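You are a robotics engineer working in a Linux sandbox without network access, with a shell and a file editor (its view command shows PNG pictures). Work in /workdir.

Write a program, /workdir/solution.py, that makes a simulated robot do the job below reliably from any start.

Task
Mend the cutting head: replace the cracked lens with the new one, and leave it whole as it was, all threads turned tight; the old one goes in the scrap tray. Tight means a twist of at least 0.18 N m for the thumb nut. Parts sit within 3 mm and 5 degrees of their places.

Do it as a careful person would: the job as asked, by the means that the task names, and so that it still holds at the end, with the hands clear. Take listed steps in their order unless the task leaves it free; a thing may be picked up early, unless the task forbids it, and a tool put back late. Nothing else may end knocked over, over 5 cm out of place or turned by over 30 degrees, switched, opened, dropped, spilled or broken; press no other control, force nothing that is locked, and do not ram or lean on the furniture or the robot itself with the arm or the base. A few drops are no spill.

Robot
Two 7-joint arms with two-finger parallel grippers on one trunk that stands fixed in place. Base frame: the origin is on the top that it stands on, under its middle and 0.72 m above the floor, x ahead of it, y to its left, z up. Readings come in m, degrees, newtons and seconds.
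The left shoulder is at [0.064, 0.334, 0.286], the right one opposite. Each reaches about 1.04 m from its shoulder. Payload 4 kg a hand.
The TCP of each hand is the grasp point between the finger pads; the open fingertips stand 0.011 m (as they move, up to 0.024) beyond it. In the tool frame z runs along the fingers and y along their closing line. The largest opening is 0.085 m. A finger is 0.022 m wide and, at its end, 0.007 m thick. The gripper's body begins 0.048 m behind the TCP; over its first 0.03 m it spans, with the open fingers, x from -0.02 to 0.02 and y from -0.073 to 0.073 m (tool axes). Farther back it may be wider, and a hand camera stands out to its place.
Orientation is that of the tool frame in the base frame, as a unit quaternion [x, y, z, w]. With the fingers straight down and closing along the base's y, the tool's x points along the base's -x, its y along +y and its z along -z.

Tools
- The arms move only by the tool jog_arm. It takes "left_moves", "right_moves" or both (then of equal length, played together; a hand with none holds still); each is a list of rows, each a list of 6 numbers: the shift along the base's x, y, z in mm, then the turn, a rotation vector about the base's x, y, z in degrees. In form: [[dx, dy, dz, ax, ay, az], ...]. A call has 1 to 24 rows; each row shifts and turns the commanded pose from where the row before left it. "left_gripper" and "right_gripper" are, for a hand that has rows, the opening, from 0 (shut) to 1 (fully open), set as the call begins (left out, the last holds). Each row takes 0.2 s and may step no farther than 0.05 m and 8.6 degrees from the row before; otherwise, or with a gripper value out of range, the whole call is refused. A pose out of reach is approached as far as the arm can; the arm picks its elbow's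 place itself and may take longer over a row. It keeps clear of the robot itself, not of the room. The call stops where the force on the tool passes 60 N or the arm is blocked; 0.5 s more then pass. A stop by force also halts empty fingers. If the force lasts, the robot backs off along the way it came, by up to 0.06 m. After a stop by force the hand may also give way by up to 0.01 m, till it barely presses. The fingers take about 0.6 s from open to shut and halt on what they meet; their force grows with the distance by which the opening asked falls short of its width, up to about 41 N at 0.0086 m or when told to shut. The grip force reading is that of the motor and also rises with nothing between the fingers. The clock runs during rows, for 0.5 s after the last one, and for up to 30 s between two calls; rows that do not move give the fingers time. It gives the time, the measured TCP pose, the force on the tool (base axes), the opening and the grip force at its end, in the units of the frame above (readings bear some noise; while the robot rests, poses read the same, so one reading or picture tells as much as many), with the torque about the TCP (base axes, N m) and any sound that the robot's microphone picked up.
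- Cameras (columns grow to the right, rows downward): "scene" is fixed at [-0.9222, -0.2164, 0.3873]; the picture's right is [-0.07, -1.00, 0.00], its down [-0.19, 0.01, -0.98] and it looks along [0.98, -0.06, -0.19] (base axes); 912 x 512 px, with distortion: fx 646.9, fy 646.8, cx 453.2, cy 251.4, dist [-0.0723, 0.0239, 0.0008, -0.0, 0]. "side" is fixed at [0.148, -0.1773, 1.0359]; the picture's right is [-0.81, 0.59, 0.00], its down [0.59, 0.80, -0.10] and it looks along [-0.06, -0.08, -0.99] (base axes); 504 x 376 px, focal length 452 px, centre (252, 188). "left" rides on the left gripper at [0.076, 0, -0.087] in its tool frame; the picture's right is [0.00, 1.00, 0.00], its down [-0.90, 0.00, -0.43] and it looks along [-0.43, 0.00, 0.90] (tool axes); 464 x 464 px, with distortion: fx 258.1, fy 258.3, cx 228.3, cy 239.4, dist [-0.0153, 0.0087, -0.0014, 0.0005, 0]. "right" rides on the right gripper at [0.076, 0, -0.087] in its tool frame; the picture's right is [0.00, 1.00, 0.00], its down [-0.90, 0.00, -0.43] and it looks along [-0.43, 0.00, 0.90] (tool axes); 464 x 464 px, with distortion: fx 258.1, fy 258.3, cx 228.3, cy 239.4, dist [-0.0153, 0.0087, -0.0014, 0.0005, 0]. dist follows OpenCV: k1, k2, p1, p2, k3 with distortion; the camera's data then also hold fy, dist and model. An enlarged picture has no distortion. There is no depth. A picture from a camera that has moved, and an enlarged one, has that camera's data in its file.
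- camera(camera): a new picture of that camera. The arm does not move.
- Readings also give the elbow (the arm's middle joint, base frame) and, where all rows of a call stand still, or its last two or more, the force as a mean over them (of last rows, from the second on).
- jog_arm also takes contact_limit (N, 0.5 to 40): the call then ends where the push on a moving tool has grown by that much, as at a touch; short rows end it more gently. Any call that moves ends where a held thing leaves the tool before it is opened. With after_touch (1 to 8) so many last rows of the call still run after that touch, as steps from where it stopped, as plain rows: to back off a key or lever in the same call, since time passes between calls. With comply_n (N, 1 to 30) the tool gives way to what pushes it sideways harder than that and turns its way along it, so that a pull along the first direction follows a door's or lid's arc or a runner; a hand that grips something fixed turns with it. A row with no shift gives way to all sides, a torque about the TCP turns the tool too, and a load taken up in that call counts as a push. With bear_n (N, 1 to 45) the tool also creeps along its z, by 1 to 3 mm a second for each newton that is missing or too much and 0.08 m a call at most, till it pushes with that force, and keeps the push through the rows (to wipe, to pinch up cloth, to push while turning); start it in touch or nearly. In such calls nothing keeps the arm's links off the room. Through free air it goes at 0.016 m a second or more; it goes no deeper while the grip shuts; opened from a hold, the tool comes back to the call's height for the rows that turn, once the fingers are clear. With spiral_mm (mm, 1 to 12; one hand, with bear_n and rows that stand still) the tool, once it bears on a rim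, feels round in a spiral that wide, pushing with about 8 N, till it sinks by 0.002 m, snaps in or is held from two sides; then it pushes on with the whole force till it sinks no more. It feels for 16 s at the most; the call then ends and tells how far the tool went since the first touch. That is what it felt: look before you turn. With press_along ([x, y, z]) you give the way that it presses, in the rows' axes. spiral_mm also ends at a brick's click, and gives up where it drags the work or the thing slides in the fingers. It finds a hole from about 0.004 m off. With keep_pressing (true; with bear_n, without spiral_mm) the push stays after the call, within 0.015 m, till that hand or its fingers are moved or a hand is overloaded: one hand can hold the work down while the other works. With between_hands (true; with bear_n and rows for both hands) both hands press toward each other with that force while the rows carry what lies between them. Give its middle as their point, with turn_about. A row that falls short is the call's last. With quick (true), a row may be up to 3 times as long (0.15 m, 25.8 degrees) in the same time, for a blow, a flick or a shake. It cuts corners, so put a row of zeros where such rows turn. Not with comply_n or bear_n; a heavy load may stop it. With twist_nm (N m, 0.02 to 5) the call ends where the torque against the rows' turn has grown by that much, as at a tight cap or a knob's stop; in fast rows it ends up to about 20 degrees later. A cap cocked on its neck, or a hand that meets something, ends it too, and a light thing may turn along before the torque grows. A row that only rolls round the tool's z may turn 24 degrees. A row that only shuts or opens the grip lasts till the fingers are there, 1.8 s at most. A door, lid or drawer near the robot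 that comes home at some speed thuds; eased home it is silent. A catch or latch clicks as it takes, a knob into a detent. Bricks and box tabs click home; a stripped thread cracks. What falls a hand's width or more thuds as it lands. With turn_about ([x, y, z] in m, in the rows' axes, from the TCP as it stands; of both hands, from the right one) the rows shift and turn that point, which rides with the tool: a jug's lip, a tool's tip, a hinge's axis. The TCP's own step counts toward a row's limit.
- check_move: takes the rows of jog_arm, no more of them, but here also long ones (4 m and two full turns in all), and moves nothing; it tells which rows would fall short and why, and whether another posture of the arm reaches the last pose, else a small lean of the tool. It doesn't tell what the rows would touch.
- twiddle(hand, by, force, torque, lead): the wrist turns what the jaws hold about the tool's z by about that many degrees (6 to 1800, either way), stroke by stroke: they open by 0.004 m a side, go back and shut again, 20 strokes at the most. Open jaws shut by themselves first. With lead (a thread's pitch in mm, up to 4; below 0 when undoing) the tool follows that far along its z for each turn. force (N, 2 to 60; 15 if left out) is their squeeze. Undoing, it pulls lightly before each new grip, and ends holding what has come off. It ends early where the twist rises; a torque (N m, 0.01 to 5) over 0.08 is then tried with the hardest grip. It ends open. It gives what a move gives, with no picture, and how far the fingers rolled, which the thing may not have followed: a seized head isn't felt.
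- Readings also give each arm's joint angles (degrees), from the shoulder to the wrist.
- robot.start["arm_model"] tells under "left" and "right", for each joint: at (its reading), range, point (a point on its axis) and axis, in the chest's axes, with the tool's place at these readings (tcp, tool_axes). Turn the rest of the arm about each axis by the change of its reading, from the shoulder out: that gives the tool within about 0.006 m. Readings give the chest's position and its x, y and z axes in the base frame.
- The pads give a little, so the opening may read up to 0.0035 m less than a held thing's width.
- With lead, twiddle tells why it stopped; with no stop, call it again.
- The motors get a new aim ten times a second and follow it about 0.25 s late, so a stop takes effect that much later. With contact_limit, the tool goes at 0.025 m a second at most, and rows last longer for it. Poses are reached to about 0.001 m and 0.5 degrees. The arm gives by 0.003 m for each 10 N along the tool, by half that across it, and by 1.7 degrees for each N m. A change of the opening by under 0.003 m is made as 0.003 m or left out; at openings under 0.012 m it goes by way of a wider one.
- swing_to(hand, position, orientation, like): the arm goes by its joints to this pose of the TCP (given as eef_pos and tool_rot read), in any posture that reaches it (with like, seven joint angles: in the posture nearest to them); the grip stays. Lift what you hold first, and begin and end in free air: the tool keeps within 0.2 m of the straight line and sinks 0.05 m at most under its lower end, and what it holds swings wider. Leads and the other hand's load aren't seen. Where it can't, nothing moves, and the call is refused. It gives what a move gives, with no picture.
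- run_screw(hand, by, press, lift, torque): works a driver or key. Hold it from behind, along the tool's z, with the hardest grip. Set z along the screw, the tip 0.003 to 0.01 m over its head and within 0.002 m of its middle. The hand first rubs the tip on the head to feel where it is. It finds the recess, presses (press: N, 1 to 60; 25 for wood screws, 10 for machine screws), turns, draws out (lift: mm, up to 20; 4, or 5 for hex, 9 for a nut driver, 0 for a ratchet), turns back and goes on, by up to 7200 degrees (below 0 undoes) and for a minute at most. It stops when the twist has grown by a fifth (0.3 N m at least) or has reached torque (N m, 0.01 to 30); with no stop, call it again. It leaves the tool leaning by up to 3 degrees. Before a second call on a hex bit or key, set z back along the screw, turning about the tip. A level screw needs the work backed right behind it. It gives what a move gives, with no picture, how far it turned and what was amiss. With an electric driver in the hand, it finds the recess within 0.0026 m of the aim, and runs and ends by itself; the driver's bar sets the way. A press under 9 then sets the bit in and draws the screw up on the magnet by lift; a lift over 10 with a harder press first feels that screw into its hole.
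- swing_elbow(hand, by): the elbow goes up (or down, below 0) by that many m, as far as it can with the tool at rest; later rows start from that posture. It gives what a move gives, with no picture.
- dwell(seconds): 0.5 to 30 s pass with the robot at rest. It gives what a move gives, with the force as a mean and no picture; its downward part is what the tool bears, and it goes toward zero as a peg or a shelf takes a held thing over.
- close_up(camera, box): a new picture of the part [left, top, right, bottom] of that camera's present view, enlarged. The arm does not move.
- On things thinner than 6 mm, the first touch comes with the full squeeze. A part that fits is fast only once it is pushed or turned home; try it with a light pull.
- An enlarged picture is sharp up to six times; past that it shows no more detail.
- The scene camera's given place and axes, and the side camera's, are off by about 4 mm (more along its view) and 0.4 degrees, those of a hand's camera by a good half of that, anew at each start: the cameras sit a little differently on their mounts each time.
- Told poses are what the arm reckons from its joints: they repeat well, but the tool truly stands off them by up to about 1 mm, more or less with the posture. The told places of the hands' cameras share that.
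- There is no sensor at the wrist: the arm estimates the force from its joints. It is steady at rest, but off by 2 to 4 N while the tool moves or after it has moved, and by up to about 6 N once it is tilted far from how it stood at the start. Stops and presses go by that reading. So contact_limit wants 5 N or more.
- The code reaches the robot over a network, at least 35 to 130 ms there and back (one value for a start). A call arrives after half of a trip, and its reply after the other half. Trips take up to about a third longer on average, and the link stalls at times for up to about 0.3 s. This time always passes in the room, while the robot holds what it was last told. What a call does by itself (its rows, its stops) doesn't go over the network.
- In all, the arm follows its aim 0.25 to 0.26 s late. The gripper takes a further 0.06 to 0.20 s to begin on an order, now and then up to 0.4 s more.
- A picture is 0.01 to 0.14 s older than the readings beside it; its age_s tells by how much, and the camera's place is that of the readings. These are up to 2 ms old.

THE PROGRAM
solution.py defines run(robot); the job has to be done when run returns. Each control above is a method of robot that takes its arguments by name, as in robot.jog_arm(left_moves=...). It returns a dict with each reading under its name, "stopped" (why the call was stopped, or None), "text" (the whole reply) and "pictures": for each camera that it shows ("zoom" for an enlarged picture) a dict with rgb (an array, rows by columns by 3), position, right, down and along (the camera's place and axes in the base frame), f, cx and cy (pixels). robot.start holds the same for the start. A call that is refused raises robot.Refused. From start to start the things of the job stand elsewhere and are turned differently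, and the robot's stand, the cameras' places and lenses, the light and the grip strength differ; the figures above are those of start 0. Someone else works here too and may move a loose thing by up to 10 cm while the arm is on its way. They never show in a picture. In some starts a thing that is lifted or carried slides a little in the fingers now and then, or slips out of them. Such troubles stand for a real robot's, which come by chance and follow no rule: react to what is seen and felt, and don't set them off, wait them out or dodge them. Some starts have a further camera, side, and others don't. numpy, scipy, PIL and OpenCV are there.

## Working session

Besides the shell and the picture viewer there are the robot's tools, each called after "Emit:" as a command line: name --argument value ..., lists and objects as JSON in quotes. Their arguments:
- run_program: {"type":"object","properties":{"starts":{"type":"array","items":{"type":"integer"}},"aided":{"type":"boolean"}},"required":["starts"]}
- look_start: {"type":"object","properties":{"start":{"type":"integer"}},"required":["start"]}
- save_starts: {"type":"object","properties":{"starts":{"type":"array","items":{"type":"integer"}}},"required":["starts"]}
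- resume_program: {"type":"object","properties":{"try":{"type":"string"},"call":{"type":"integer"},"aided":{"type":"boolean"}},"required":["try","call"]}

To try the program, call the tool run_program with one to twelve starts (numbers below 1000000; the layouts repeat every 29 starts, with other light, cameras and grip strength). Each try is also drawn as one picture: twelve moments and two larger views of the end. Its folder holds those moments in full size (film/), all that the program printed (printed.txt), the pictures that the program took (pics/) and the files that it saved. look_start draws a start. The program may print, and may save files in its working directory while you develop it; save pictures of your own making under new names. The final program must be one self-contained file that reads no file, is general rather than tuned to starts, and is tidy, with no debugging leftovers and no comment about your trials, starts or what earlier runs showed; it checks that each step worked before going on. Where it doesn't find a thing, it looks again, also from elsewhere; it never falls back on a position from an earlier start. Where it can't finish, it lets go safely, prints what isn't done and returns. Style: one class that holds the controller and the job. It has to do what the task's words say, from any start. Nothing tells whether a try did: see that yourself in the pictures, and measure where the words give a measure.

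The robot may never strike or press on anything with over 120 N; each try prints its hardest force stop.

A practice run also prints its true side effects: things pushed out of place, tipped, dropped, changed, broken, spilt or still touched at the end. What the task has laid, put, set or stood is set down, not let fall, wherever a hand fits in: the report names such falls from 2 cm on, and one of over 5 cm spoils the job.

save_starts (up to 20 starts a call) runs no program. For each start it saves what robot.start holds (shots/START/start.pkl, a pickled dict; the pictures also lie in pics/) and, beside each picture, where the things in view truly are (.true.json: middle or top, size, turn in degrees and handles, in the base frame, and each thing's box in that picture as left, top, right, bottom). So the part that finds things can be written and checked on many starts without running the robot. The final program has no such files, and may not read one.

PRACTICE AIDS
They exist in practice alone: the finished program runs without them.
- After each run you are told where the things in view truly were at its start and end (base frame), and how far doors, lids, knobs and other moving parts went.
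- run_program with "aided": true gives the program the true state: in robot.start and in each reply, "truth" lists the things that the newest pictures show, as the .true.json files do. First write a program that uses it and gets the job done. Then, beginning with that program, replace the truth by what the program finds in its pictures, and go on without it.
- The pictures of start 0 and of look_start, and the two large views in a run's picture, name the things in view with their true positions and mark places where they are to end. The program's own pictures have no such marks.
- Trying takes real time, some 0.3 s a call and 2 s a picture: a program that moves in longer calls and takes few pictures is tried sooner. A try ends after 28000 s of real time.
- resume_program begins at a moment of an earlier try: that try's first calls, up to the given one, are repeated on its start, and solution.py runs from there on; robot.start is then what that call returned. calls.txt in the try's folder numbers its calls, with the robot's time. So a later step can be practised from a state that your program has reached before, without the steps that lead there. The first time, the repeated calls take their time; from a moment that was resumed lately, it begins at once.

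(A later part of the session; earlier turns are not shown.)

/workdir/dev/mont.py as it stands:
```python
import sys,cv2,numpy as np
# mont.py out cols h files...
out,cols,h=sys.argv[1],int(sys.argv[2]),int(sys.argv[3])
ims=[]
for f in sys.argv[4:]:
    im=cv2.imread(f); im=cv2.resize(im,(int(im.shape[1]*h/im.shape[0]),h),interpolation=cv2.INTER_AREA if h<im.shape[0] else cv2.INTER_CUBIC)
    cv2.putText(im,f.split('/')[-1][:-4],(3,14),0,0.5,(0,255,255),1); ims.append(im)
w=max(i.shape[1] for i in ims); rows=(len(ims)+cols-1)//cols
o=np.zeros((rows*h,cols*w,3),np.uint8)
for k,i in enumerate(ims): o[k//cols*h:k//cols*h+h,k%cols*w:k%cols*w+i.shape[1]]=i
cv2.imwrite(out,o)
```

Emit:
run_program --starts '[50012,50013,50014,50015,50016,50017,50018,50019,50020,50021,50022,50023]'

```text
start 50012: the program ran to its end; ended at 920 s after 772 calls; force stops 0; side effects: none; picture: runs/045_start50012/film.png
truly, at the start (base frame, m): new lens middle [0.305, -0.254, 0.006], turned 173.0 degrees; spacer plate middle [0.177, -0.276, 0.053], turned -45.0 degrees; window cell middle [0.177, -0.276, 0.064], turned -45.0 degrees; nozzle block middle [0.177, -0.276, 0.086], turned -45.0 degrees; thumb nut middle [0.153, -0.252, 0.101], turned -45.0 degrees; thumb nut middle [0.201, -0.3, 0.101], turned -45.0 degrees; cracked lens middle [0.177, -0.276, 0.042], turned -45.0 degrees; scrap top [0.337, -0.44, 0.004], turned -18.0 degrees; leaflet middle [0.479, -0.104, 0.133], turned -45.0 degrees; scrap tray middle [0.337, -0.44, 0.015], turned -18.0 degrees
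truly, at the end (base frame, m): new lens middle [0.176, -0.276, 0.042], turned 135.0 degrees; spacer plate middle [0.177, -0.276, 0.053], turned -45.0 degrees; window cell middle [0.177, -0.276, 0.064], turned -45.0 degrees; nozzle block middle [0.177, -0.276, 0.086], turned -45.0 degrees; thumb nut middle [0.153, -0.252, 0.101], turned -92.0 degrees; thumb nut middle [0.201, -0.3, 0.101], turned -139.0 degrees; cracked lens middle [0.326, -0.435, 0.01], turned 132.0 degrees; scrap top [0.337, -0.44, 0.004], turned -18.0 degrees
The first thumb nut is turned down with 0.24 N m.
The second thumb nut is turned down with 0.26 N m.
The cutting head is mended.

start 50013: the program ran to its end; ended at 1118 s after 849 calls; force stops 0; side effects: none; picture: runs/045_start50013/film.png
truly, at the start (base frame, m): new lens middle [0.162, -0.37, 0.006], turned -173.0 degrees; spacer plate middle [0.177, -0.276, 0.053], turned -45.0 degrees; window cell middle [0.177, -0.276, 0.064], turned -45.0 degrees; nozzle block middle [0.177, -0.276, 0.086], turned -45.0 degrees; thumb nut middle [0.153, -0.252, 0.101], turned -45.0 degrees; thumb nut middle [0.201, -0.3, 0.101], turned -45.0 degrees; cracked lens middle [0.177, -0.276, 0.042], turned -45.0 degrees; scrap top [0.269, -0.481, 0.004], turned -57.0 degrees; leaflet middle [0.37, -0.158, 0.133], turned -32.0 degrees; scrap tray middle [0.269, -0.481, 0.015], turned -57.0 degrees
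truly, at the end (base frame, m): new lens middle [0.177, -0.276, 0.042], turned 135.0 degrees; spacer plate middle [0.177, -0.276, 0.053], turned -45.0 degrees; window cell middle [0.177, -0.276, 0.064], turned 135.0 degrees; nozzle block middle [0.177, -0.276, 0.086], turned -45.0 degrees; thumb nut middle [0.153, -0.252, 0.101], turned -116.0 degrees; thumb nut middle [0.201, -0.3, 0.101], turned -113.0 degrees; cracked lens middle [0.267, -0.484, 0.01], turned 123.0 degrees; scrap top [0.269, -0.481, 0.004], turned -57.0 degrees
The spacer plate has slipped out of the fingers.
The first thumb nut is turned down with 0.24 N m.
The second thumb nut is turned down with 0.24 N m.
The cutting head is mended.

start 50014: the program ran to its end; ended at 930 s after 759 calls; force stops 0; side effects: none; picture: runs/045_start50014/film.png
truly, at the start (base frame, m): new lens middle [0.258, -0.326, 0.006], turned -134.0 degrees; spacer plate middle [0.177, -0.276, 0.053], turned -45.0 degrees; window cell middle [0.177, -0.276, 0.064], turned -45.0 degrees; nozzle block middle [0.177, -0.276, 0.086], turned -45.0 degrees; thumb nut middle [0.153, -0.252, 0.101], turned -45.0 degrees; thumb nut middle [0.201, -0.3, 0.101], turned -45.0 degrees; cracked lens middle [0.177, -0.276, 0.042], turned -45.0 degrees; scrap top [0.353, -0.437, 0.004], turned -19.0 degrees; leaflet middle [0.359, -0.055, 0.133], turned -56.0 degrees; scrap tray middle [0.353, -0.437, 0.015], turned -19.0 degrees
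truly, at the end (base frame, m): new lens middle [0.177, -0.276, 0.042], turned 135.0 degrees; spacer plate middle [0.177, -0.276, 0.053], turned -45.0 degrees; window cell middle [0.177, -0.276, 0.064], turned -45.0 degrees; nozzle block middle [0.177, -0.276, 0.086], turned -45.0 degrees; thumb nut middle [0.153, -0.252, 0.101], turned -96.0 degrees; thumb nut middle [0.201, -0.3, 0.101], turned -144.0 degrees; cracked lens middle [0.354, -0.437, 0.01], turned 132.0 degrees; scrap top [0.353, -0.437, 0.004], turned -19.0 degrees; leaflet middle [0.359, -0.055, 0.133], turned -56.0 degrees
The first thumb nut is turned down with 0.25 N m.
The second thumb nut is turned down with 0.27 N m.
The cutting head is mended.

start 50015: the program ran to its end; ended at 949 s after 767 calls; force stops 0; side effects: none; picture: runs/045_start50015/film.png
truly, at the start (base frame, m): new lens middle [0.236, -0.2, 0.006], turned -46.0 degrees; spacer plate middle [0.177, -0.276, 0.053], turned -45.0 degrees; window cell middle [0.177, -0.276, 0.064], turned -45.0 degrees; nozzle block middle [0.177, -0.276, 0.086], turned -45.0 degrees; thumb nut middle [0.153, -0.252, 0.101], turned -45.0 degrees; thumb nut middle [0.201, -0.3, 0.101], turned -45.0 degrees; cracked lens middle [0.177, -0.276, 0.042], turned -45.0 degrees; scrap top [0.305, -0.471, 0.004], turned -56.0 degrees; leaflet middle [0.304, -0.004, 0.133], turned -61.0 degrees; scrap tray middle [0.305, -0.471, 0.015], turned -56.0 degrees
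truly, at the end (base frame, m): new lens middle [0.177, -0.276, 0.042], turned -45.0 degrees; spacer plate middle [0.177, -0.275, 0.053], turned -45.0 degrees; window cell middle [0.177, -0.276, 0.064], turned -45.0 degrees; nozzle block middle [0.177, -0.276, 0.086], turned -45.0 degrees; thumb nut middle [0.153, -0.252, 0.101], turned -113.0 degrees; thumb nut middle [0.201, -0.3, 0.101], turned -78.0 degrees; cracked lens middle [0.297, -0.461, 0.01], turned 125.0 degrees; scrap top [0.305, -0.47, 0.004], turned -56.0 degrees; leaflet middle [0.304, -0.004, 0.133], turned -61.0 degrees
The cracked lens has slipped out of the fingers.
The first thumb nut is turned down with 0.24 N m.
The second thumb nut is turned down with 0.24 N m.
The cutting head is mended.

start 50016: the program ran to its end; ended at 940 s after 617 calls; force stops 0; side effects: none; picture: runs/045_start50016/film.png
truly, at the start (base frame, m): new lens middle [0.172, 0.205, 0.006], turned -77.0 degrees; spacer plate middle [0.22, 0.32, 0.053], turned 90.0 degrees; window cell middle [0.22, 0.32, 0.064], turned 90.0 degrees; nozzle block middle [0.22, 0.32, 0.086], turned 90.0 degrees; thumb nut middle [0.22, 0.286, 0.101], turned 90.0 degrees; thumb nut middle [0.22, 0.354, 0.101], turned 90.0 degrees; cracked lens middle [0.22, 0.32, 0.042], turned 90.0 degrees; scrap top [0.332, 0.526, 0.004], turned 84.0 degrees; scrap tray middle [0.332, 0.526, 0.015], turned 84.0 degrees; red lead middle [0.32, -0.168, 0.003]; purple lead middle [0.24, -0.168, 0.003]; blue lead middle [0.16, -0.168, 0.003]; red plug middle [0.341, -0.276, 0.006], turned 180.0 degrees; red plug middle [0.299, -0.276, 0.006], turned 180.0 degrees; purple plug middle [0.261, -0.279, 0.006], turned 180.0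 degrees
truly, at the end (base frame, m): new lens middle [0.22, 0.32, 0.042], turned -90.0 degrees; spacer plate middle [0.22, 0.321, 0.053], turned 90.0 degrees; window cell middle [0.22, 0.32, 0.064], turned 90.0 degrees; nozzle block middle [0.22, 0.321, 0.086], turned 90.0 degrees; thumb nut middle [0.22, 0.286, 0.101], turned 110.0 degrees; thumb nut middle [0.22, 0.354, 0.101], turned 117.0 degrees; cracked lens middle [0.332, 0.526, 0.01], turned 84.0 degrees; scrap top [0.332, 0.526, 0.004], turned 84.0 degrees; leaflet middle [-0.145, 0.421, 0.133], turned 78.0 degrees; red plug middle [0.341, -0.276, 0.006], turned 180.0 degrees; red plug middle [0.299, -0.276, 0.006], turned 180.0 degrees; purple plug middle [0.261, -0.279, 0.006], turned 180.0 degrees; red lead middle [0.32, -0.168, 0.003]; purple plug middle [0.219, -0.279, 0.006], turned 180.0 degrees; purple lead middle [0.24, -0.168, 0.003]; blue plug middle [0.181, -0.278, 0.007], turned 180.0 degrees
The first thumb nut is turned down with 0.24 N m.
The second thumb nut is turned down with 0.24 N m.
The cutting head is mended.

start 50017: the program ran to its end; ended at 926 s after 767 calls; force stops 0; side effects: none; picture: runs/045_start50017/film.png
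truly, at the start (base frame, m): new lens middle [0.127, -0.109, 0.006], turned 36.0 degrees; spacer plate middle [0.177, -0.276, 0.053], turned -45.0 degrees; window cell middle [0.177, -0.276, 0.064], turned -45.0 degrees; nozzle block middle [0.177, -0.276, 0.086], turned -45.0 degrees; thumb nut middle [0.153, -0.252, 0.101], turned -45.0 degrees; thumb nut middle [0.201, -0.3, 0.101], turned -45.0 degrees; cracked lens middle [0.177, -0.276, 0.042], turned -45.0 degrees; scrap top [0.288, -0.456, 0.004], turned -28.0 degrees; scrap tray middle [0.288, -0.456, 0.015], turned -28.0 degrees; leaflet middle [0.335, 0.039, 0.133], turned -61.0 degrees
truly, at the end (base frame, m): new lens middle [0.176, -0.276, 0.042], turned 135.0 degrees; spacer plate middle [0.177, -0.276, 0.053], turned -45.0 degrees; window cell middle [0.177, -0.276, 0.064], turned -45.0 degrees; nozzle block middle [0.177, -0.276, 0.086], turned -45.0 degrees; thumb nut middle [0.153, -0.252, 0.101], turned -92.0 degrees; thumb nut middle [0.201, -0.3, 0.101], turned -139.0 degrees; cracked lens middle [0.279, -0.448, 0.01], turned 122.0 degrees; scrap top [0.288, -0.456, 0.004], turned -28.0 degrees; leaflet middle [0.335, 0.039, 0.133], turned -61.0 degrees
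The window cell has slipped out of the fingers.
The first thumb nut is turned down with 0.24 N m.
The second thumb nut is turned down with 0.24 N m.
The cutting head is mended.

start 50018: the program ran to its end; ended at 1098 s after 642 calls; force stops 0; side effects: ch window is still touched; picture: runs/045_start50018/film.png
truly, at the start (base frame, m): new lens middle [0.061, -0.179, 0.006], turned 99.0 degrees; spacer plate middle [0.177, -0.276, 0.053], turned -45.0 degrees; window cell middle [0.177, -0.276, 0.064], turned -45.0 degrees; nozzle block middle [0.177, -0.276, 0.086], turned -45.0 degrees; thumb nut middle [0.153, -0.252, 0.101], turned -45.0 degrees; thumb nut middle [0.201, -0.3, 0.101], turned -45.0 degrees; cracked lens middle [0.177, -0.276, 0.042], turned -45.0 degrees; scrap top [0.291, -0.432, 0.004], turned -31.0 degrees; leaflet middle [0.471, -0.122, 0.133], turned -60.0 degrees; scrap tray middle [0.291, -0.432, 0.015], turned -31.0 degrees
truly, at the end (base frame, m): new lens middle [0.061, -0.179, 0.006], turned 99.0 degrees; spacer plate middle [0.177, -0.275, 0.053], turned -45.0 degrees; window cell middle [0.122, -0.296, 0.052], turned 48.0 degrees; nozzle block middle [0.312, -0.264, 0.017], turned -75.0 degrees; thumb nut middle [0.251, -0.201, 0.018], turned -177.0 degrees; thumb nut middle [0.187, -0.15, 0.018], turned -146.0 degrees; cracked lens middle [0.177, -0.276, 0.042], turned -45.0 degrees; scrap top [0.291, -0.432, 0.004], turned -31.0 degrees
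The window cell has slipped out of the fingers.
Stopped: the window cell is nowhere to be seen.
Not done: the new lens is not on the head; the window cell is not on the head; the nozzle block is not on the head; the first thumb nut is not on the head; the second thumb nut is not on the head; the first thumb nut is not tight; the second thumb nut is not tight; the cracked lens is not in the scrap tray.

start 50019: the program ran to its end; ended at 937 s after 746 calls; force stops 0; side effects: none; picture: runs/045_start50019/film.png
truly, at the start (base frame, m): new lens middle [0.028, -0.138, 0.006], turned 119.0 degrees; spacer plate middle [0.177, -0.276, 0.053], turned -45.0 degrees; window cell middle [0.177, -0.276, 0.064], turned -45.0 degrees; nozzle block middle [0.177, -0.276, 0.086], turned -45.0 degrees; thumb nut middle [0.153, -0.252, 0.101], turned -45.0 degrees; thumb nut middle [0.201, -0.3, 0.101], turned -45.0 degrees; cracked lens middle [0.177, -0.276, 0.042], turned -45.0 degrees; scrap top [0.251, -0.462, 0.004], turned -21.0 degrees; leaflet middle [0.412, -0.114, 0.133], turned -66.0 degrees; scrap tray middle [0.251, -0.462, 0.015], turned -21.0 degrees
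truly, at the end (base frame, m): new lens middle [0.177, -0.276, 0.042], turned 136.0 degrees; spacer plate middle [0.177, -0.276, 0.053], turned -45.0 degrees; window cell middle [0.177, -0.276, 0.064], turned -45.0 degrees; nozzle block middle [0.177, -0.275, 0.086], turned -45.0 degrees; thumb nut middle [0.153, -0.252, 0.101], turned -93.0 degrees; thumb nut middle [0.201, -0.3, 0.101], turned -138.0 degrees; cracked lens middle [0.262, -0.466, 0.01], turned 131.0 degrees; scrap top [0.251, -0.462, 0.004], turned -21.0 degrees
The first thumb nut is turned down with 0.23 N m.
The second thumb nut is turned down with 0.25 N m.
The cutting head is mended.

start 50020: the program ran to its end; ended at 940 s after 773 calls; force stops 0; side effects: none; picture: runs/045_start50020/film.png
truly, at the start (base frame, m): new lens middle [0.03, -0.104, 0.006], turned 134.0 degrees; spacer plate middle [0.177, -0.276, 0.053], turned -45.0 degrees; window cell middle [0.177, -0.276, 0.064], turned -45.0 degrees; nozzle block middle [0.177, -0.276, 0.086], turned -45.0 degrees; thumb nut middle [0.153, -0.252, 0.101], turned -45.0 degrees; thumb nut middle [0.201, -0.3, 0.101], turned -45.0 degrees; cracked lens middle [0.177, -0.276, 0.042], turned -45.0 degrees; scrap top [0.252, -0.472, 0.004], turned -67.0 degrees; leaflet middle [0.388, -0.096, 0.133], turned -49.0 degrees; scrap tray middle [0.252, -0.472, 0.015], turned -67.0 degrees
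truly, at the end (base frame, m): new lens middle [0.176, -0.276, 0.042], turned 135.0 degrees; spacer plate middle [0.177, -0.276, 0.053], turned -45.0 degrees; window cell middle [0.177, -0.276, 0.064], turned -45.0 degrees; nozzle block middle [0.177, -0.276, 0.086], turned -45.0 degrees; thumb nut middle [0.153, -0.252, 0.101], turned -94.0 degrees; thumb nut middle [0.201, -0.3, 0.101], turned -143.0 degrees; cracked lens middle [0.252, -0.47, 0.01], turned 115.0 degrees; scrap top [0.252, -0.472, 0.004], turned -67.0 degrees
The cracked lens has slipped out of the fingers.
The cracked lens has slipped out of the fingers.
The first thumb nut is turned down with 0.24 N m.
The second thumb nut is turned down with 0.25 N m.
The cutting head is mended.

start 50021: the program ran to its end; ended at 987 s after 771 calls; force stops 0; side effects: none; picture: runs/045_start50021/film.png
truly, at the start (base frame, m): new lens middle [0.236, -0.164, 0.006], turned -167.0 degrees; spacer plate middle [0.177, -0.276, 0.053], turned -45.0 degrees; window cell middle [0.177, -0.276, 0.064], turned -45.0 degrees; nozzle block middle [0.177, -0.276, 0.086], turned -45.0 degrees; thumb nut middle [0.153, -0.252, 0.101], turned -45.0 degrees; thumb nut middle [0.201, -0.3, 0.101], turned -45.0 degrees; cracked lens middle [0.177, -0.276, 0.042], turned -45.0 degrees; scrap top [0.211, -0.453, 0.004], turned -59.0 degrees; leaflet middle [0.429, -0.042, 0.133], turned -31.0 degrees; scrap tray middle [0.211, -0.453, 0.015], turned -59.0 degrees
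truly, at the end (base frame, m): new lens middle [0.177, -0.276, 0.042], turned 135.0 degrees; spacer plate middle [0.177, -0.276, 0.053], turned -45.0 degrees; window cell middle [0.177, -0.276, 0.064], turned -45.0 degrees; nozzle block middle [0.177, -0.276, 0.086], turned -45.0 degrees; thumb nut middle [0.153, -0.252, 0.101], turned -110.0 degrees; thumb nut middle [0.201, -0.3, 0.101], turned -136.0 degrees; cracked lens middle [0.202, -0.444, 0.01], turned 90.0 degrees; scrap top [0.211, -0.453, 0.004], turned -59.0 degrees; leaflet middle [0.429, -0.042, 0.133], turned -31.0 degrees
The first thumb nut is turned down with 0.25 N m.
The second thumb nut is turned down with 0.25 N m.
The cutting head is mended.

start 50022: the program ran to its end; ended at 950 s after 749 calls; force stops 0; side effects: none; picture: runs/045_start50022/film.png
truly, at the start (base frame, m): new lens middle [0.15, -0.128, 0.006], turned -54.0 degrees; spacer plate middle [0.177, -0.276, 0.053], turned -45.0 degrees; window cell middle [0.177, -0.276, 0.064], turned -45.0 degrees; nozzle block middle [0.177, -0.276, 0.086], turned -45.0 degrees; thumb nut middle [0.153, -0.252, 0.101], turned -45.0 degrees; thumb nut middle [0.201, -0.3, 0.101], turned -45.0 degrees; cracked lens middle [0.177, -0.276, 0.042], turned -45.0 degrees; scrap top [0.212, -0.446, 0.004], turned -54.0 degrees; scrap tray middle [0.212, -0.446, 0.015], turned -54.0 degrees; leaflet middle [0.3, 0.003, 0.133], turned -38.0 degrees
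truly, at the end (base frame, m): new lens middle [0.177, -0.276, 0.042], turned -45.0 degrees; spacer plate middle [0.177, -0.276, 0.053], turned -45.0 degrees; window cell middle [0.177, -0.276, 0.064], turned -45.0 degrees; nozzle block middle [0.177, -0.276, 0.086], turned -45.0 degrees; thumb nut middle [0.153, -0.252, 0.101], turned -93.0 degrees; thumb nut middle [0.201, -0.3, 0.101], turned -136.0 degrees; cracked lens middle [0.205, -0.438, 0.01], turned -84.0 degrees; scrap top [0.212, -0.446, 0.004], turned -54.0 degrees; leaflet middle [0.3, 0.003, 0.133], turned -38.0 degrees
The first thumb nut is turned down with 0.23 N m.
The second thumb nut is turned down with 0.23 N m.
The cutting head is mended.

start 50023: the program ran to its end; ended at 935 s after 760 calls; force stops 0; side effects: none; picture: runs/045_start50023/film.png
truly, at the start (base frame, m): new lens middle [0.052, -0.16, 0.006], turned 37.0 degrees; spacer plate middle [0.177, -0.276, 0.053], turned -45.0 degrees; window cell middle [0.177, -0.276, 0.064], turned -45.0 degrees; nozzle block middle [0.177, -0.276, 0.086], turned -45.0 degrees; thumb nut middle [0.153, -0.252, 0.101], turned -45.0 degrees; thumb nut middle [0.201, -0.3, 0.101], turned -45.0 degrees; cracked lens middle [0.177, -0.276, 0.042], turned -45.0 degrees; scrap top [0.271, -0.498, 0.004], turned -54.0 degrees; leaflet middle [0.491, -0.108, 0.133], turned -28.0 degrees; scrap tray middle [0.271, -0.498, 0.015], turned -54.0 degrees
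truly, at the end (base frame, m): new lens middle [0.177, -0.276, 0.042], turned 135.0 degrees; spacer plate middle [0.177, -0.276, 0.053], turned -45.0 degrees; window cell middle [0.177, -0.276, 0.064], turned -45.0 degrees; nozzle block middle [0.178, -0.276, 0.086], turned -45.0 degrees; thumb nut middle [0.153, -0.252, 0.101], turned -91.0 degrees; thumb nut middle [0.201, -0.3, 0.101], turned 73.0 degrees; cracked lens middle [0.265, -0.491, 0.01], turned 97.0 degrees; scrap top [0.271, -0.498, 0.004], turned -54.0 degrees
The first thumb nut is turned down with 0.24 N m.
The second thumb nut is turned down with 0.27 N m.
The cutting head is mended.
```

```bash
cd /workdir; cmp solution.py dev/main.py && echo same; ls runs/045_start50018/pics | grep png | tr '\n' ' '; echo; grep -v "jog_arm\|check_move" runs/045_start50018/calls.txt | awk '{printf "%s:%s:%s ",$1,$2,$4}'
```

```text
same
000_left.png 000_right.png 000_scene.png 000_side.png 005_left.png 006_zoom.png 007_right.png 008_zoom.png 010_zoom.png 012_left.png 013_right.png 016_left.png 017_right.png 025_left.png 026_zoom.png 029_left.png 030_zoom.png 034_left.png 035_zoom.png 238_zoom.png 329_zoom.png 344_zoom.png 352_zoom.png 353_left.png 357_left.png 360_left.png 361_zoom.png 362_zoom.png 365_left.png 366_zoom.png 367_zoom.png 370_left.png 371_zoom.png 372_zoom.png 376_left.png 377_zoom.png 378_zoom.png 381_left.png 382_zoom.png 385_left.png 389_left.png 392_left.png 395_left.png 400_left.png 401_left.png 405_left.png 410_left.png 411_zoom.png 412_zoom.png 415_left.png 416_zoom.png 417_zoom.png 420_left.png 421_zoom.png 422_zoom.png 425_left.png 426_zoom.png 430_left.png 431_zoom.png 434_left.png 437_left.png 441_left.png 444_left.png 448_left.png 456_right.png 457_zoom.png 460_right.png 463_right.png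 466_right.png 467_zoom.png 470_right.png 471_zoom.png 475_right.png 478_right.png 479_zoom.png 480_zoom.png 481_zoom.png 484_right.png 485_zoom.png 488_right.png 489_zoom.png 493_right.png 496_right.png 499_right.png 500_zoom.png 501_zoom.png 502_right.png 503_zoom.png 504_zoom.png 505_zoom.png 509_right.png 512_right.png 513_zoom.png 516_right.png 517_zoom.png 518_zoom.png 521_right.png 522_zoom.png 523_zoom.png 524_zoom.png 529_right.png 530_zoom.png 533_right.png 534_zoom.png 537_right.png 538_zoom.png 541_right.png 544_right.png 548_right.png 549_zoom.png 550_zoom.png 553_right.png 556_right.png 557_zoom.png 560_right.png 561_zoom.png 562_zoom.png 565_right.png 566_zoom.png 571_right.png 572_zoom.png 573_zoom.png 576_right.png 577_zoom.png 578_zoom.png 581_right.png 582_zoom.png 585_right.png 589_right.png 592_right.png 593_zoom.png 594_zoom.png 595_zoom.png 603_left.png 604_zoom.png 605_zoom.png 608_left.png 609_zoom.png 610_zoom.png 614_left.png 615_zoom.png 616_zoom.png 619_left.png 620_zoom.png 621_zoom.png 622_zoom.png 625_left.png 626_zoom.png 627_zoom.png 630_left.png 631_zoom.png 634_left.png 638_left.png 641_left.png 644_left.png 647_left.png 651_left.png 655_left.png 656_zoom.png 657_zoom.png 661_left.png 662_zoom.png 663_zoom.png 666_left.png 667_zoom.png 668_zoom.png 669_zoom.png 670_zoom.png 671_zoom.png 674_left.png 675_zoom.png 676_zoom.png 679_left.png 680_zoom.png 681_zoom.png 684_left.png 687_left.png 691_left.png 694_left.png 697_left.png 
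4:6.8:camera 5:9.7:close_up 6:10.6:camera 7:12.1:close_up 8:13.0:close_up 10:15.6:camera 11:15.8:camera 13:19.9:camera 14:20.1:camera 16:27.4:swing_to 20:34.1:camera 21:34.2:close_up 24:37.4:camera 25:37.6:close_up 28:40.4:camera 29:40.6:close_up 207:233.4:close_up 290:369.5:close_up 304:388.5:close_up 312:399.3:close_up 313:399.6:camera 316:402.4:camera 319:406.4:camera 320:406.9:close_up 321:407.7:close_up 324:411.9:camera 325:412.5:close_up 326:413.2:close_up 329:419.2:camera 330:420.9:close_up 331:421.6:close_up 334:428.0:camera 335:429.5:close_up 336:430.3:close_up 339:436.8:camera 340:438.4:close_up 343:446.7:camera 346:454.0:camera 349:462.6:camera 352:470.4:camera 355:481.0:swing_elbow 356:481.1:camera 357:486.0:camera 361:498.1:camera 364:504.8:swing_elbow 365:504.8:camera 366:505.4:close_up 367:506.2:close_up 370:510.4:camera 371:510.9:close_up 372:511.7:close_up 375:518.5:camera 376:520.2:close_up 377:521.0:close_up 380:527.4:camera 381:529.1:close_up 384:536.0:camera 385:537.6:close_up 388:545.9:camera 391:553.4:camera 394:562.4:camera 397:570.6:camera 400:581.3:swing_elbow 401:581.4:camera 402:587.1:swing_elbow 405:597.6:swing_to 406:602.4:swing_to 408:604.1:camera 409:605.9:close_up 412:612.9:camera 415:616.8:camera 418:620.9:camera 419:621.5:close_up 422:628.2:camera 423:629.9:close_up 426:636.8:camera 429:644.7:camera 430:646.4:close_up 431:647.3:close_up 432:648.2:close_up 435:654.2:camera 436:656.0:close_up 439:662.8:camera 440:664.5:close_up 443:672.2:camera 446:679.6:camera 449:689.3:camera 450:691.0:close_up 451:694.9:close_up 452:695.7:camera 453:697.3:close_up 454:698.2:close_up 455:702.2:close_up 458:708.8:camera 461:714.7:camera 462:715.3:close_up 465:719.8:camera 466:720.4:close_up 467:721.2:close_up 470:728.0:camera 471:729.7:close_up 472:730.6:close_up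 473:734.1:close_up 477:742.7:camera 478:744.3:close_up 481:752.2:camera 482:753.9:close_up 485:760.6:camera 486:762.3:close_up 489:770.4:camera 492:778.0:camera 495:788.1:camera 496:789.9:close_up 497:794.0:close_up 500:800.9:camera 503:805.7:camera 504:806.3:close_up 507:810.7:camera 508:811.4:close_up 509:812.2:close_up 512:820.6:camera 513:822.3:close_up 517:833.9:camera 518:835.6:close_up 519:836.5:close_up 522:844.3:camera 523:846.1:close_up 524:847.0:close_up 527:853.6:camera 528:855.5:close_up 531:863.6:camera 534:871.2:camera 537:881.2:camera 538:882.9:close_up 539:883.8:close_up 540:887.6:close_up 543:900.0:swing_to 544:904.8:swing_to 548:910.2:camera 549:910.8:close_up 550:911.6:close_up 553:916.2:camera 554:916.8:close_up 555:917.6:close_up 558:922.0:camera 559:922.5:close_up 560:923.4:close_up 563:929.8:camera 564:931.3:close_up 565:932.0:close_up 566:932.7:close_up 569:940.1:camera 570:941.5:close_up 571:942.3:close_up 574:948.9:camera 575:950.4:close_up 578:959.0:camera 581:966.0:camera 584:975.1:camera 587:982.7:camera 590:992.1:camera 594:1005.9:camera 597:1013.3:swing_elbow 598:1013.4:camera 599:1013.8:close_up 600:1014.6:close_up 603:1018.7:camera 604:1019.1:close_up 605:1019.8:close_up 608:1026.2:camera 609:1027.6:close_up 610:1028.3:close_up 611:1029.1:close_up 612:1029.8:close_up 613:1030.6:close_up 616:1037.7:camera 617:1039.2:close_up 618:1040.0:close_up 621:1046.6:camera 622:1048.0:close_up 623:1048.8:close_up 626:1057.1:camera 629:1064.1:camera 632:1072.5:camera 635:1079.6:camera 638:1088.5:camera 
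```

View /workdir/runs/045_start50018/film.png

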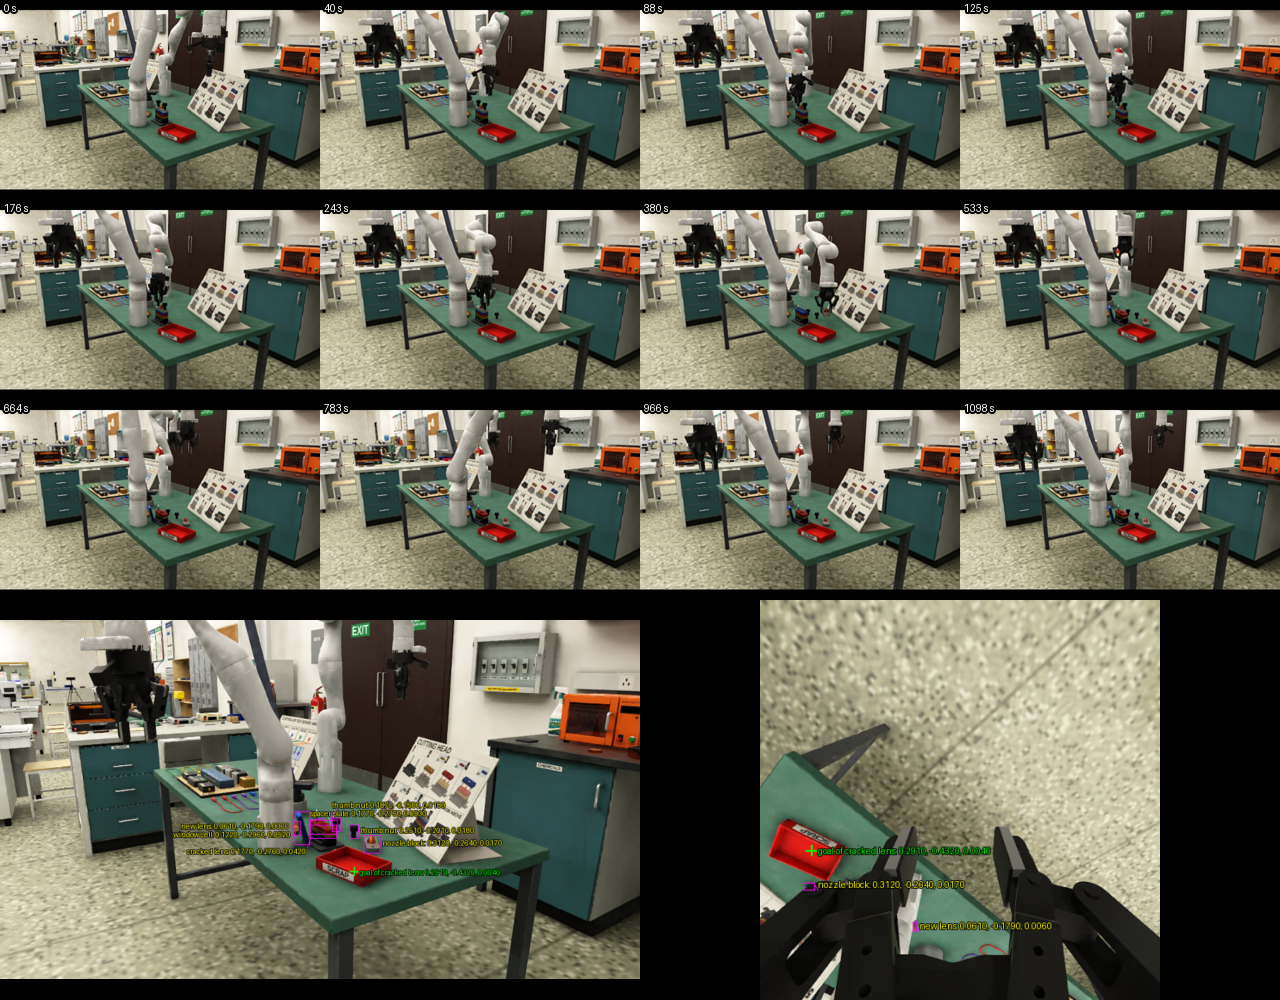

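```bash
cd /workdir; P=runs/045_start50018/pics; python3 dev/mont.py /tmp/m.png 3 440 $P/353_left.png $P/360_left.png $P/361_zoom.png $P/366_zoom.png $P/371_zoom.png $P/479_zoom.png; sed -n 1010,1229p dev/main.py
```

```text
            best[look_up(np.maximum(self.terrain(without=self.head), 1 - self.bench), spots) > 0.1] = 0
        if thing.is_nut:
            best[project(picture, spots)[..., 1] > picture['cy'] + FINGERS_IN_VIEW * picture['f']] = 0
        for _ in range(5):
            at = np.unravel_index(best.argmax(), best.shape)
            if best[at] < 0.35:
                return
            yield frame(*spots[at], best_yaw[at])
            best[np.hypot(x - x[at], y - y[at]) < max(thing.outline[0], 0.02)] = 0

    def guesses(self, thing, picture, spot):
        """The ways in which a thing seen at a spot may rest: upright, a nut on its side or its knob too,
        and a plate on edge, where only its upper side may have shown."""
        eye, yaw = picture['position'], state_of(spot)[3]
        ray = carry(spot, [thing.middle])[0] - eye
        floor = spot[2, 3] or min(look_up(self.solids(), spot[:3, 3]), 0.015) * (thing.seat is not None)
        rests = [(yaw, 0, 0)]
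        if thing.is_nut:
            rests += [(0, 180, 0), *itertools.product(range(0, 360, 20), (90, NUT_SLOPE), (0,))]
        elif thing.seat is not None and self.hand:
            tilts = (90, NOZZLE_SLOPE)[:len(thing.pieces)]
            rests += itertools.product((yaw, yaw + 180), tilts, (0, PLATE[1]))
        for yaw, tilt, aside in rests:
            pose = frame(z=floor, yaw=yaw) @ self.stance(thing, tilt)
            shown = carry(pose, [thing.middle + (0, aside, 0)])[0]
            yield frame(*eye + ray * (shown[2] - eye[2]) / ray[2] - shown) @ pose

    def find(self, thing, picture, least_quality):
        """Look for a thing in a picture, and make sure of it in an enlarged one. The crack shows from
        one side only, so a lens without one may still pass for the old lens in a doubtful sighting."""
        twins = [carry(other.pose, [other.middle])[0] - picture['position'] for other in self.parts
                 if other is not thing and other.colour == thing.colour and other.place in ('head', *LOOSE)]

        def is_twin(pose):
            ray = carry(pose, [thing.middle])[0] - picture['position']
            return any(np.linalg.norm(np.cross(twin, ray)) < 0.015 * np.linalg.norm(ray) for twin in twins)

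        for floor in (0, THREAD_TOP, thing.seat[2, 3]) if thing.seat is not None and self.hand else (0,):
            for spot in itertools.filterfalse(is_twin, self.candidates(thing, picture, floor)):
                guesses = np.array(list(self.guesses(thing, picture, spot)))
                close = self.zoom(picture['hand'], np.vstack(carry(guesses, thing.shell)))
                groups = np.split(guesses, [1] if thing.outline == PLATE and len(guesses) > 1 else [])
                pose, quality = max((self.locate(thing, close, group) for group in groups), key=lambda fit: fit[1])
                if quality < least_quality or is_twin(pose):
                    continue
                if thing is self.new_lens and self.cracked(close, pose):
                    continue
                if thing is self.old_lens and least_quality >= SURE and not self.cracked(close, pose):
                    continue
                if look_up(self.relief, carry(pose, [thing.middle])[0]) > 0:
                    self.clear_map(thing, pose)
                if thing.pose is not None and np.linalg.norm((pose - thing.pose)[:3, 3]) > 0.02:
                    thing.misses = 0
                self.note(thing, pose)
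                return True
        return False

    def note(self, thing, pose):
        """Record the pose in which a thing was seen, and what place that is."""
        thing.pose, points = pose, carry(pose, thing.shell)
        upright = pose[2, 2] > np.cos(np.radians(4))
        thing.place = 'bench' if upright and pose[2, 3] < 0.003 else 'astray'
        if thing.seat is not None and self.tray.place:
            x, y, z = carry(np.linalg.inv(self.tray.pose), points).T
            if outside(TRAY, x, y).max() < 0.003 and z.max() < 0.04:
                thing.place = 'tray'
        if thing.seat is not None and self.head.place:
            seat = self.head.pose @ thing.seat
            x, y, z = pose[:3, 3] - seat[:3, 3]
            in_line = thing.is_nut or abs(pose[:3, 0] @ seat[:3, 1]) < 0.08
            if upright and in_line and np.hypot(x, y) < 0.006 and abs(z) < (0.01 if thing.is_nut else 0.003):
                thing.place, thing.pose = 'head', seat

    def search(self, thing, skip=0):
        """Find a thing that is not where it was: look from here, then from all round, then with the other
        hand, leaving out the first views if asked. A doubtful sighting counts only in the second round."""
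        last = thing.pose[:3, 3] * (1, 1, 0)
        if thing.seat is not None and np.linalg.norm(last - self.head.pose[:3, 3]) < 0.06 and not skip:
            thing.place, thing.pose = 'head', self.head.pose @ thing.seat
            if self.inspect(thing) and thing.place == 'head':
                return
        thing.place = None
        hands = (self.hand,) if self.held else (self.hand, OTHER[self.hand])
        for hand, least_quality in itertools.product(hands, (ROUGH,) if thing is self.tray else (SURE, DOUBTFUL)):
            self.take_turn(hand, self.head.pose)
            views = [None, *self.views(last, 0.2, 0.06, 0.04), *self.views(last, 0.33, 0.08, 0.04),
                     *(self.station(hand, number) for number in range(len(STATIONS)))]
            for view in views[skip:]:
                if (view is None or self.travel(view)) and self.find(thing, self.look(hand), least_quality):
                    return
                self.still_held()
        raise RuntimeError(f'the {thing.name} is nowhere to be seen')

    def views(self, point, height, ahead, spacing):
        """Up to three poses of the hand, turned far apart, that show a point ahead of the fingers."""
        shifts = spacing * np.arange(-4, 5)
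        x, y, yaw = combinations(shifts, shifts, self.bearing(self.hand, point) + np.arange(-135, 136, 15))
        poses = frame(point[0] + x, point[1] + y, height, yaw)
        off = np.linalg.norm(carry(np.linalg.inv(poses), [point])[:, 0, :2] - (ahead, 0), axis=1)
        good = self.in_reach(self.hand, poses, 0.006) & (off < 4 * spacing)
        good[good] = self.clearance(poses[good], self.moving_points(), widen(self.terrain(), 0.02)) > 0.01
        if not good.any():
            return []
        low, high = yaw[good].min(), yaw[good].max()
        middle, spread = (low + high) / 2, min((high - low) / 2, 80)
        return [poses[good][np.argmin(np.abs(yaw[good] - middle - turn) + 12 * off[good] / spacing)]
                for turn in (spread, 0, -spread)]

    def inspect(self, thing):
        """Check in an enlarged picture that a thing is about where it should be, and note just where."""
        picture = self.zoom(self.hand, carry(thing.pose, thing.shell))
        pose, quality = self.locate(thing, picture, [thing.pose])
        thing.place = None
        if quality > (0.25 if thing is self.tray else DOUBTFUL):
            self.note(thing, pose)
        return thing.place is not None

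    def in_place(self, thing, tolerance):
        before = carry(thing.pose, thing.shell)
        return self.inspect(thing) and np.abs(carry(thing.pose, thing.shell) - before).max() < tolerance

    def locate(self, thing, picture, guesses):
        """The best fit of a thing that rests as one of the guesses does, and its quality. A part that
        fits badly so may lie at another slant."""
        ray = guesses[0][:3, 3] - picture['position']
        if ray @ picture['along'] < np.cos(np.radians(HALF_VIEW)) * np.linalg.norm(ray):
            return guesses[0], 0
        fits = []
        shifts = frame(np.array([0, -0.005, 0.005] if thing.outline == PLATE else [0]))
        for guess in np.concatenate([guess @ shifts for guess in guesses]):
            grounded = carry(guess, thing.shell)[:, 2].min() < 0.016
            height_known = grounded and (picture['hand'] in self.camera_error or thing.outline != PLATE)
            freedom = (0.005, 0.005, 0 if height_known else 0.005, 10, 0, 0)
            pose, quality = self.fit(thing, picture, guess, freedom, level=True)
            quality *= 0.5 + 0.5 * self.has_colour(thing, picture, pose)
            fits.append((frame(z=grounded * (guess[2, 3] - pose[2, 3])) @ pose, quality, grounded))
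        level, level_quality, grounded = max(fits, key=lambda fit: fit[1])
        best, best_quality = level, level_quality
        slants = ((0, 0), (15, 0), (-15, 0), (0, 20), (0, -20)) if thing.seat is not None and self.hand else ()
        for pitch, roll in slants:
            if best_quality > (0.78 if thing.is_nut else 0.85):
                break
            guess = level @ frame(*thing.middle, 0, pitch, roll) @ frame(*-thing.middle)
            pose, quality = self.fit(thing, picture, guess, (0.02, 0.02, 0.02, 20, 20, 20))
            heights = carry(pose, thing.shell)[:, 2]
            raised = (heights - carry(level, thing.shell)[:, 2]).max() > 0.004 or thing.is_nut or not grounded
            if quality > max(best_quality, level_quality + 0.12, 0.62) and raised and self.supported(thing, pose):
                best, best_quality = frame(z=max(-heights.min(), 0)) @ pose, quality
        if thing.is_nut:
            best_quality = (best_quality + self.contrast(thing, picture, best)) / 2
        return best, best_quality * (self.supported(thing, best) and self.has_colour(thing, picture, best))

    def flanks(self, thing, picture, pose, distance):
        """Pixels at a distance within and without a thing's contour."""
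        points, ways = self.contour(thing, pose, picture)
        pixels = project(picture, carry(pose, points))
        along = project(picture, carry(pose, points + 1e-4 * ways)) - pixels
        across = along[:, ::-1] * (-1, 1) / (np.linalg.norm(along, axis=1, keepdims=True) + 1e-12)
        across *= distance * picture['f'] / np.linalg.norm(pose[:3, 3] - picture['position'])
        return np.stack([pixels - across, pixels + across])

    def contrast(self, nut, picture, pose):
        """The share of a nut's contour that is sharply darker within than without, as a shadow's is not."""
        within, without = sample(picture['hsv'][..., 2], self.flanks(nut, picture, pose, 0.0008))
        return (without > 1.5 * within).mean()

    def supported(self, thing, pose):
        """Whether a thing in this pose neither sinks into the bench or the head nor floats in the air."""
        points = carry(pose, thing.shell)
        inner = (points + points.mean(0)) / 2
        sunk = np.median(look_up(self.solids(without=thing), inner) - inner[:, 2])
        below = look_up(widen(self.terrain(without=thing), 0.015), points)
        return points[:, 2].min() > -0.006 and sunk < 0.002 and (points[:, 2] - below).min() < 0.008

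    def has_colour(self, thing, picture, pose):
        """Whether the picture shows the thing's colour just within its contour, and the nozzle's cone in copper."""
        if thing is self.covers[-1]:
            cone = project(picture, carry(pose, [prism(CONE_TIP, 0.027, 0.031)]))
            if not sample(self.mask(picture, 'copper'), cone).any():
                return False
        return sample(self.mask(picture, thing.colour), self.flanks(thing, picture, pose, 0.002))[0].mean() > 0.2

    def measure_head(self):
        """Look at the head's top plate from three sides. That gives its pose as this arm reckons it,
        and how far the camera sits off its told place."""
        plates = [part for part in self.parts if part.place == 'head' and not part.is_nut]
        if not plates:
            return
        plate = plates[-1]
        rows, seen, yaws = [], [], []
        for view in self.views(plate.pose[:3, 3], 0.175, 0.02, 0.015):
            if self.travel(view):
                self.look(self.hand)
                picture = self.zoom(self.hand, carry(plate.pose, plate.shell))
                pose, quality = max((self.fit(plate, picture, plate.pose @ frame(x), (0.005, 0.005, 0.005, 4, 0, 0))
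                                     for x in (0, -0.005, 0.005)), key=lambda fit: fit[1])
                if quality > 0.5:
                    rows.append(np.c_[np.eye(3)[:, :2], -picture['hand_axes']])
                    seen.append(pose[:3, 3] - plate.seat[:3, 3])
                    yaws.append(state_of(np.linalg.inv(self.head.pose) @ pose)[3])
        if len(rows) < 2:
            raise RuntimeError('the head could not be measured')
        rows.append(0.1 * np.eye(5)[2:])
        answer = np.linalg.lstsq(np.vstack(rows), np.concatenate(seen + [np.zeros(3)]), rcond=None)[0]
        self.camera_error[self.hand] = self.camera_error.get(self.hand, 0) + answer[2:]
        self.head.pose = frame(*answer[:2], 0, state_of(self.head.pose)[3] + np.median(yaws))
        self.head_measured_by = self.hand
        for part in self.parts:
            if part.place == 'head':
                part.pose = self.head.pose @ part.seat

    def measure_grasp(self, part):
        """See how the part really lies between the fingers; it may have slid."""
        hand = frame(*self.measured(self.hand))
        expected = hand @ np.linalg.inv(self.planned_grasp)
        picture = self.zoom(self.hand, carry(expected, part.shell))
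        tries = [(expected, (0.003, 0.001, 0.0003, 1, 0, 0))]
        tries += [(expected @ frame(x, 0, z, 0, pitch), (0.005, 0.001, 0.005, 1, 8, 0))
                  for x, z, pitch in itertools.product((0, -0.006, 0.006), (0, -0.005), (0, -10, 10))]
        best = 0.3
```

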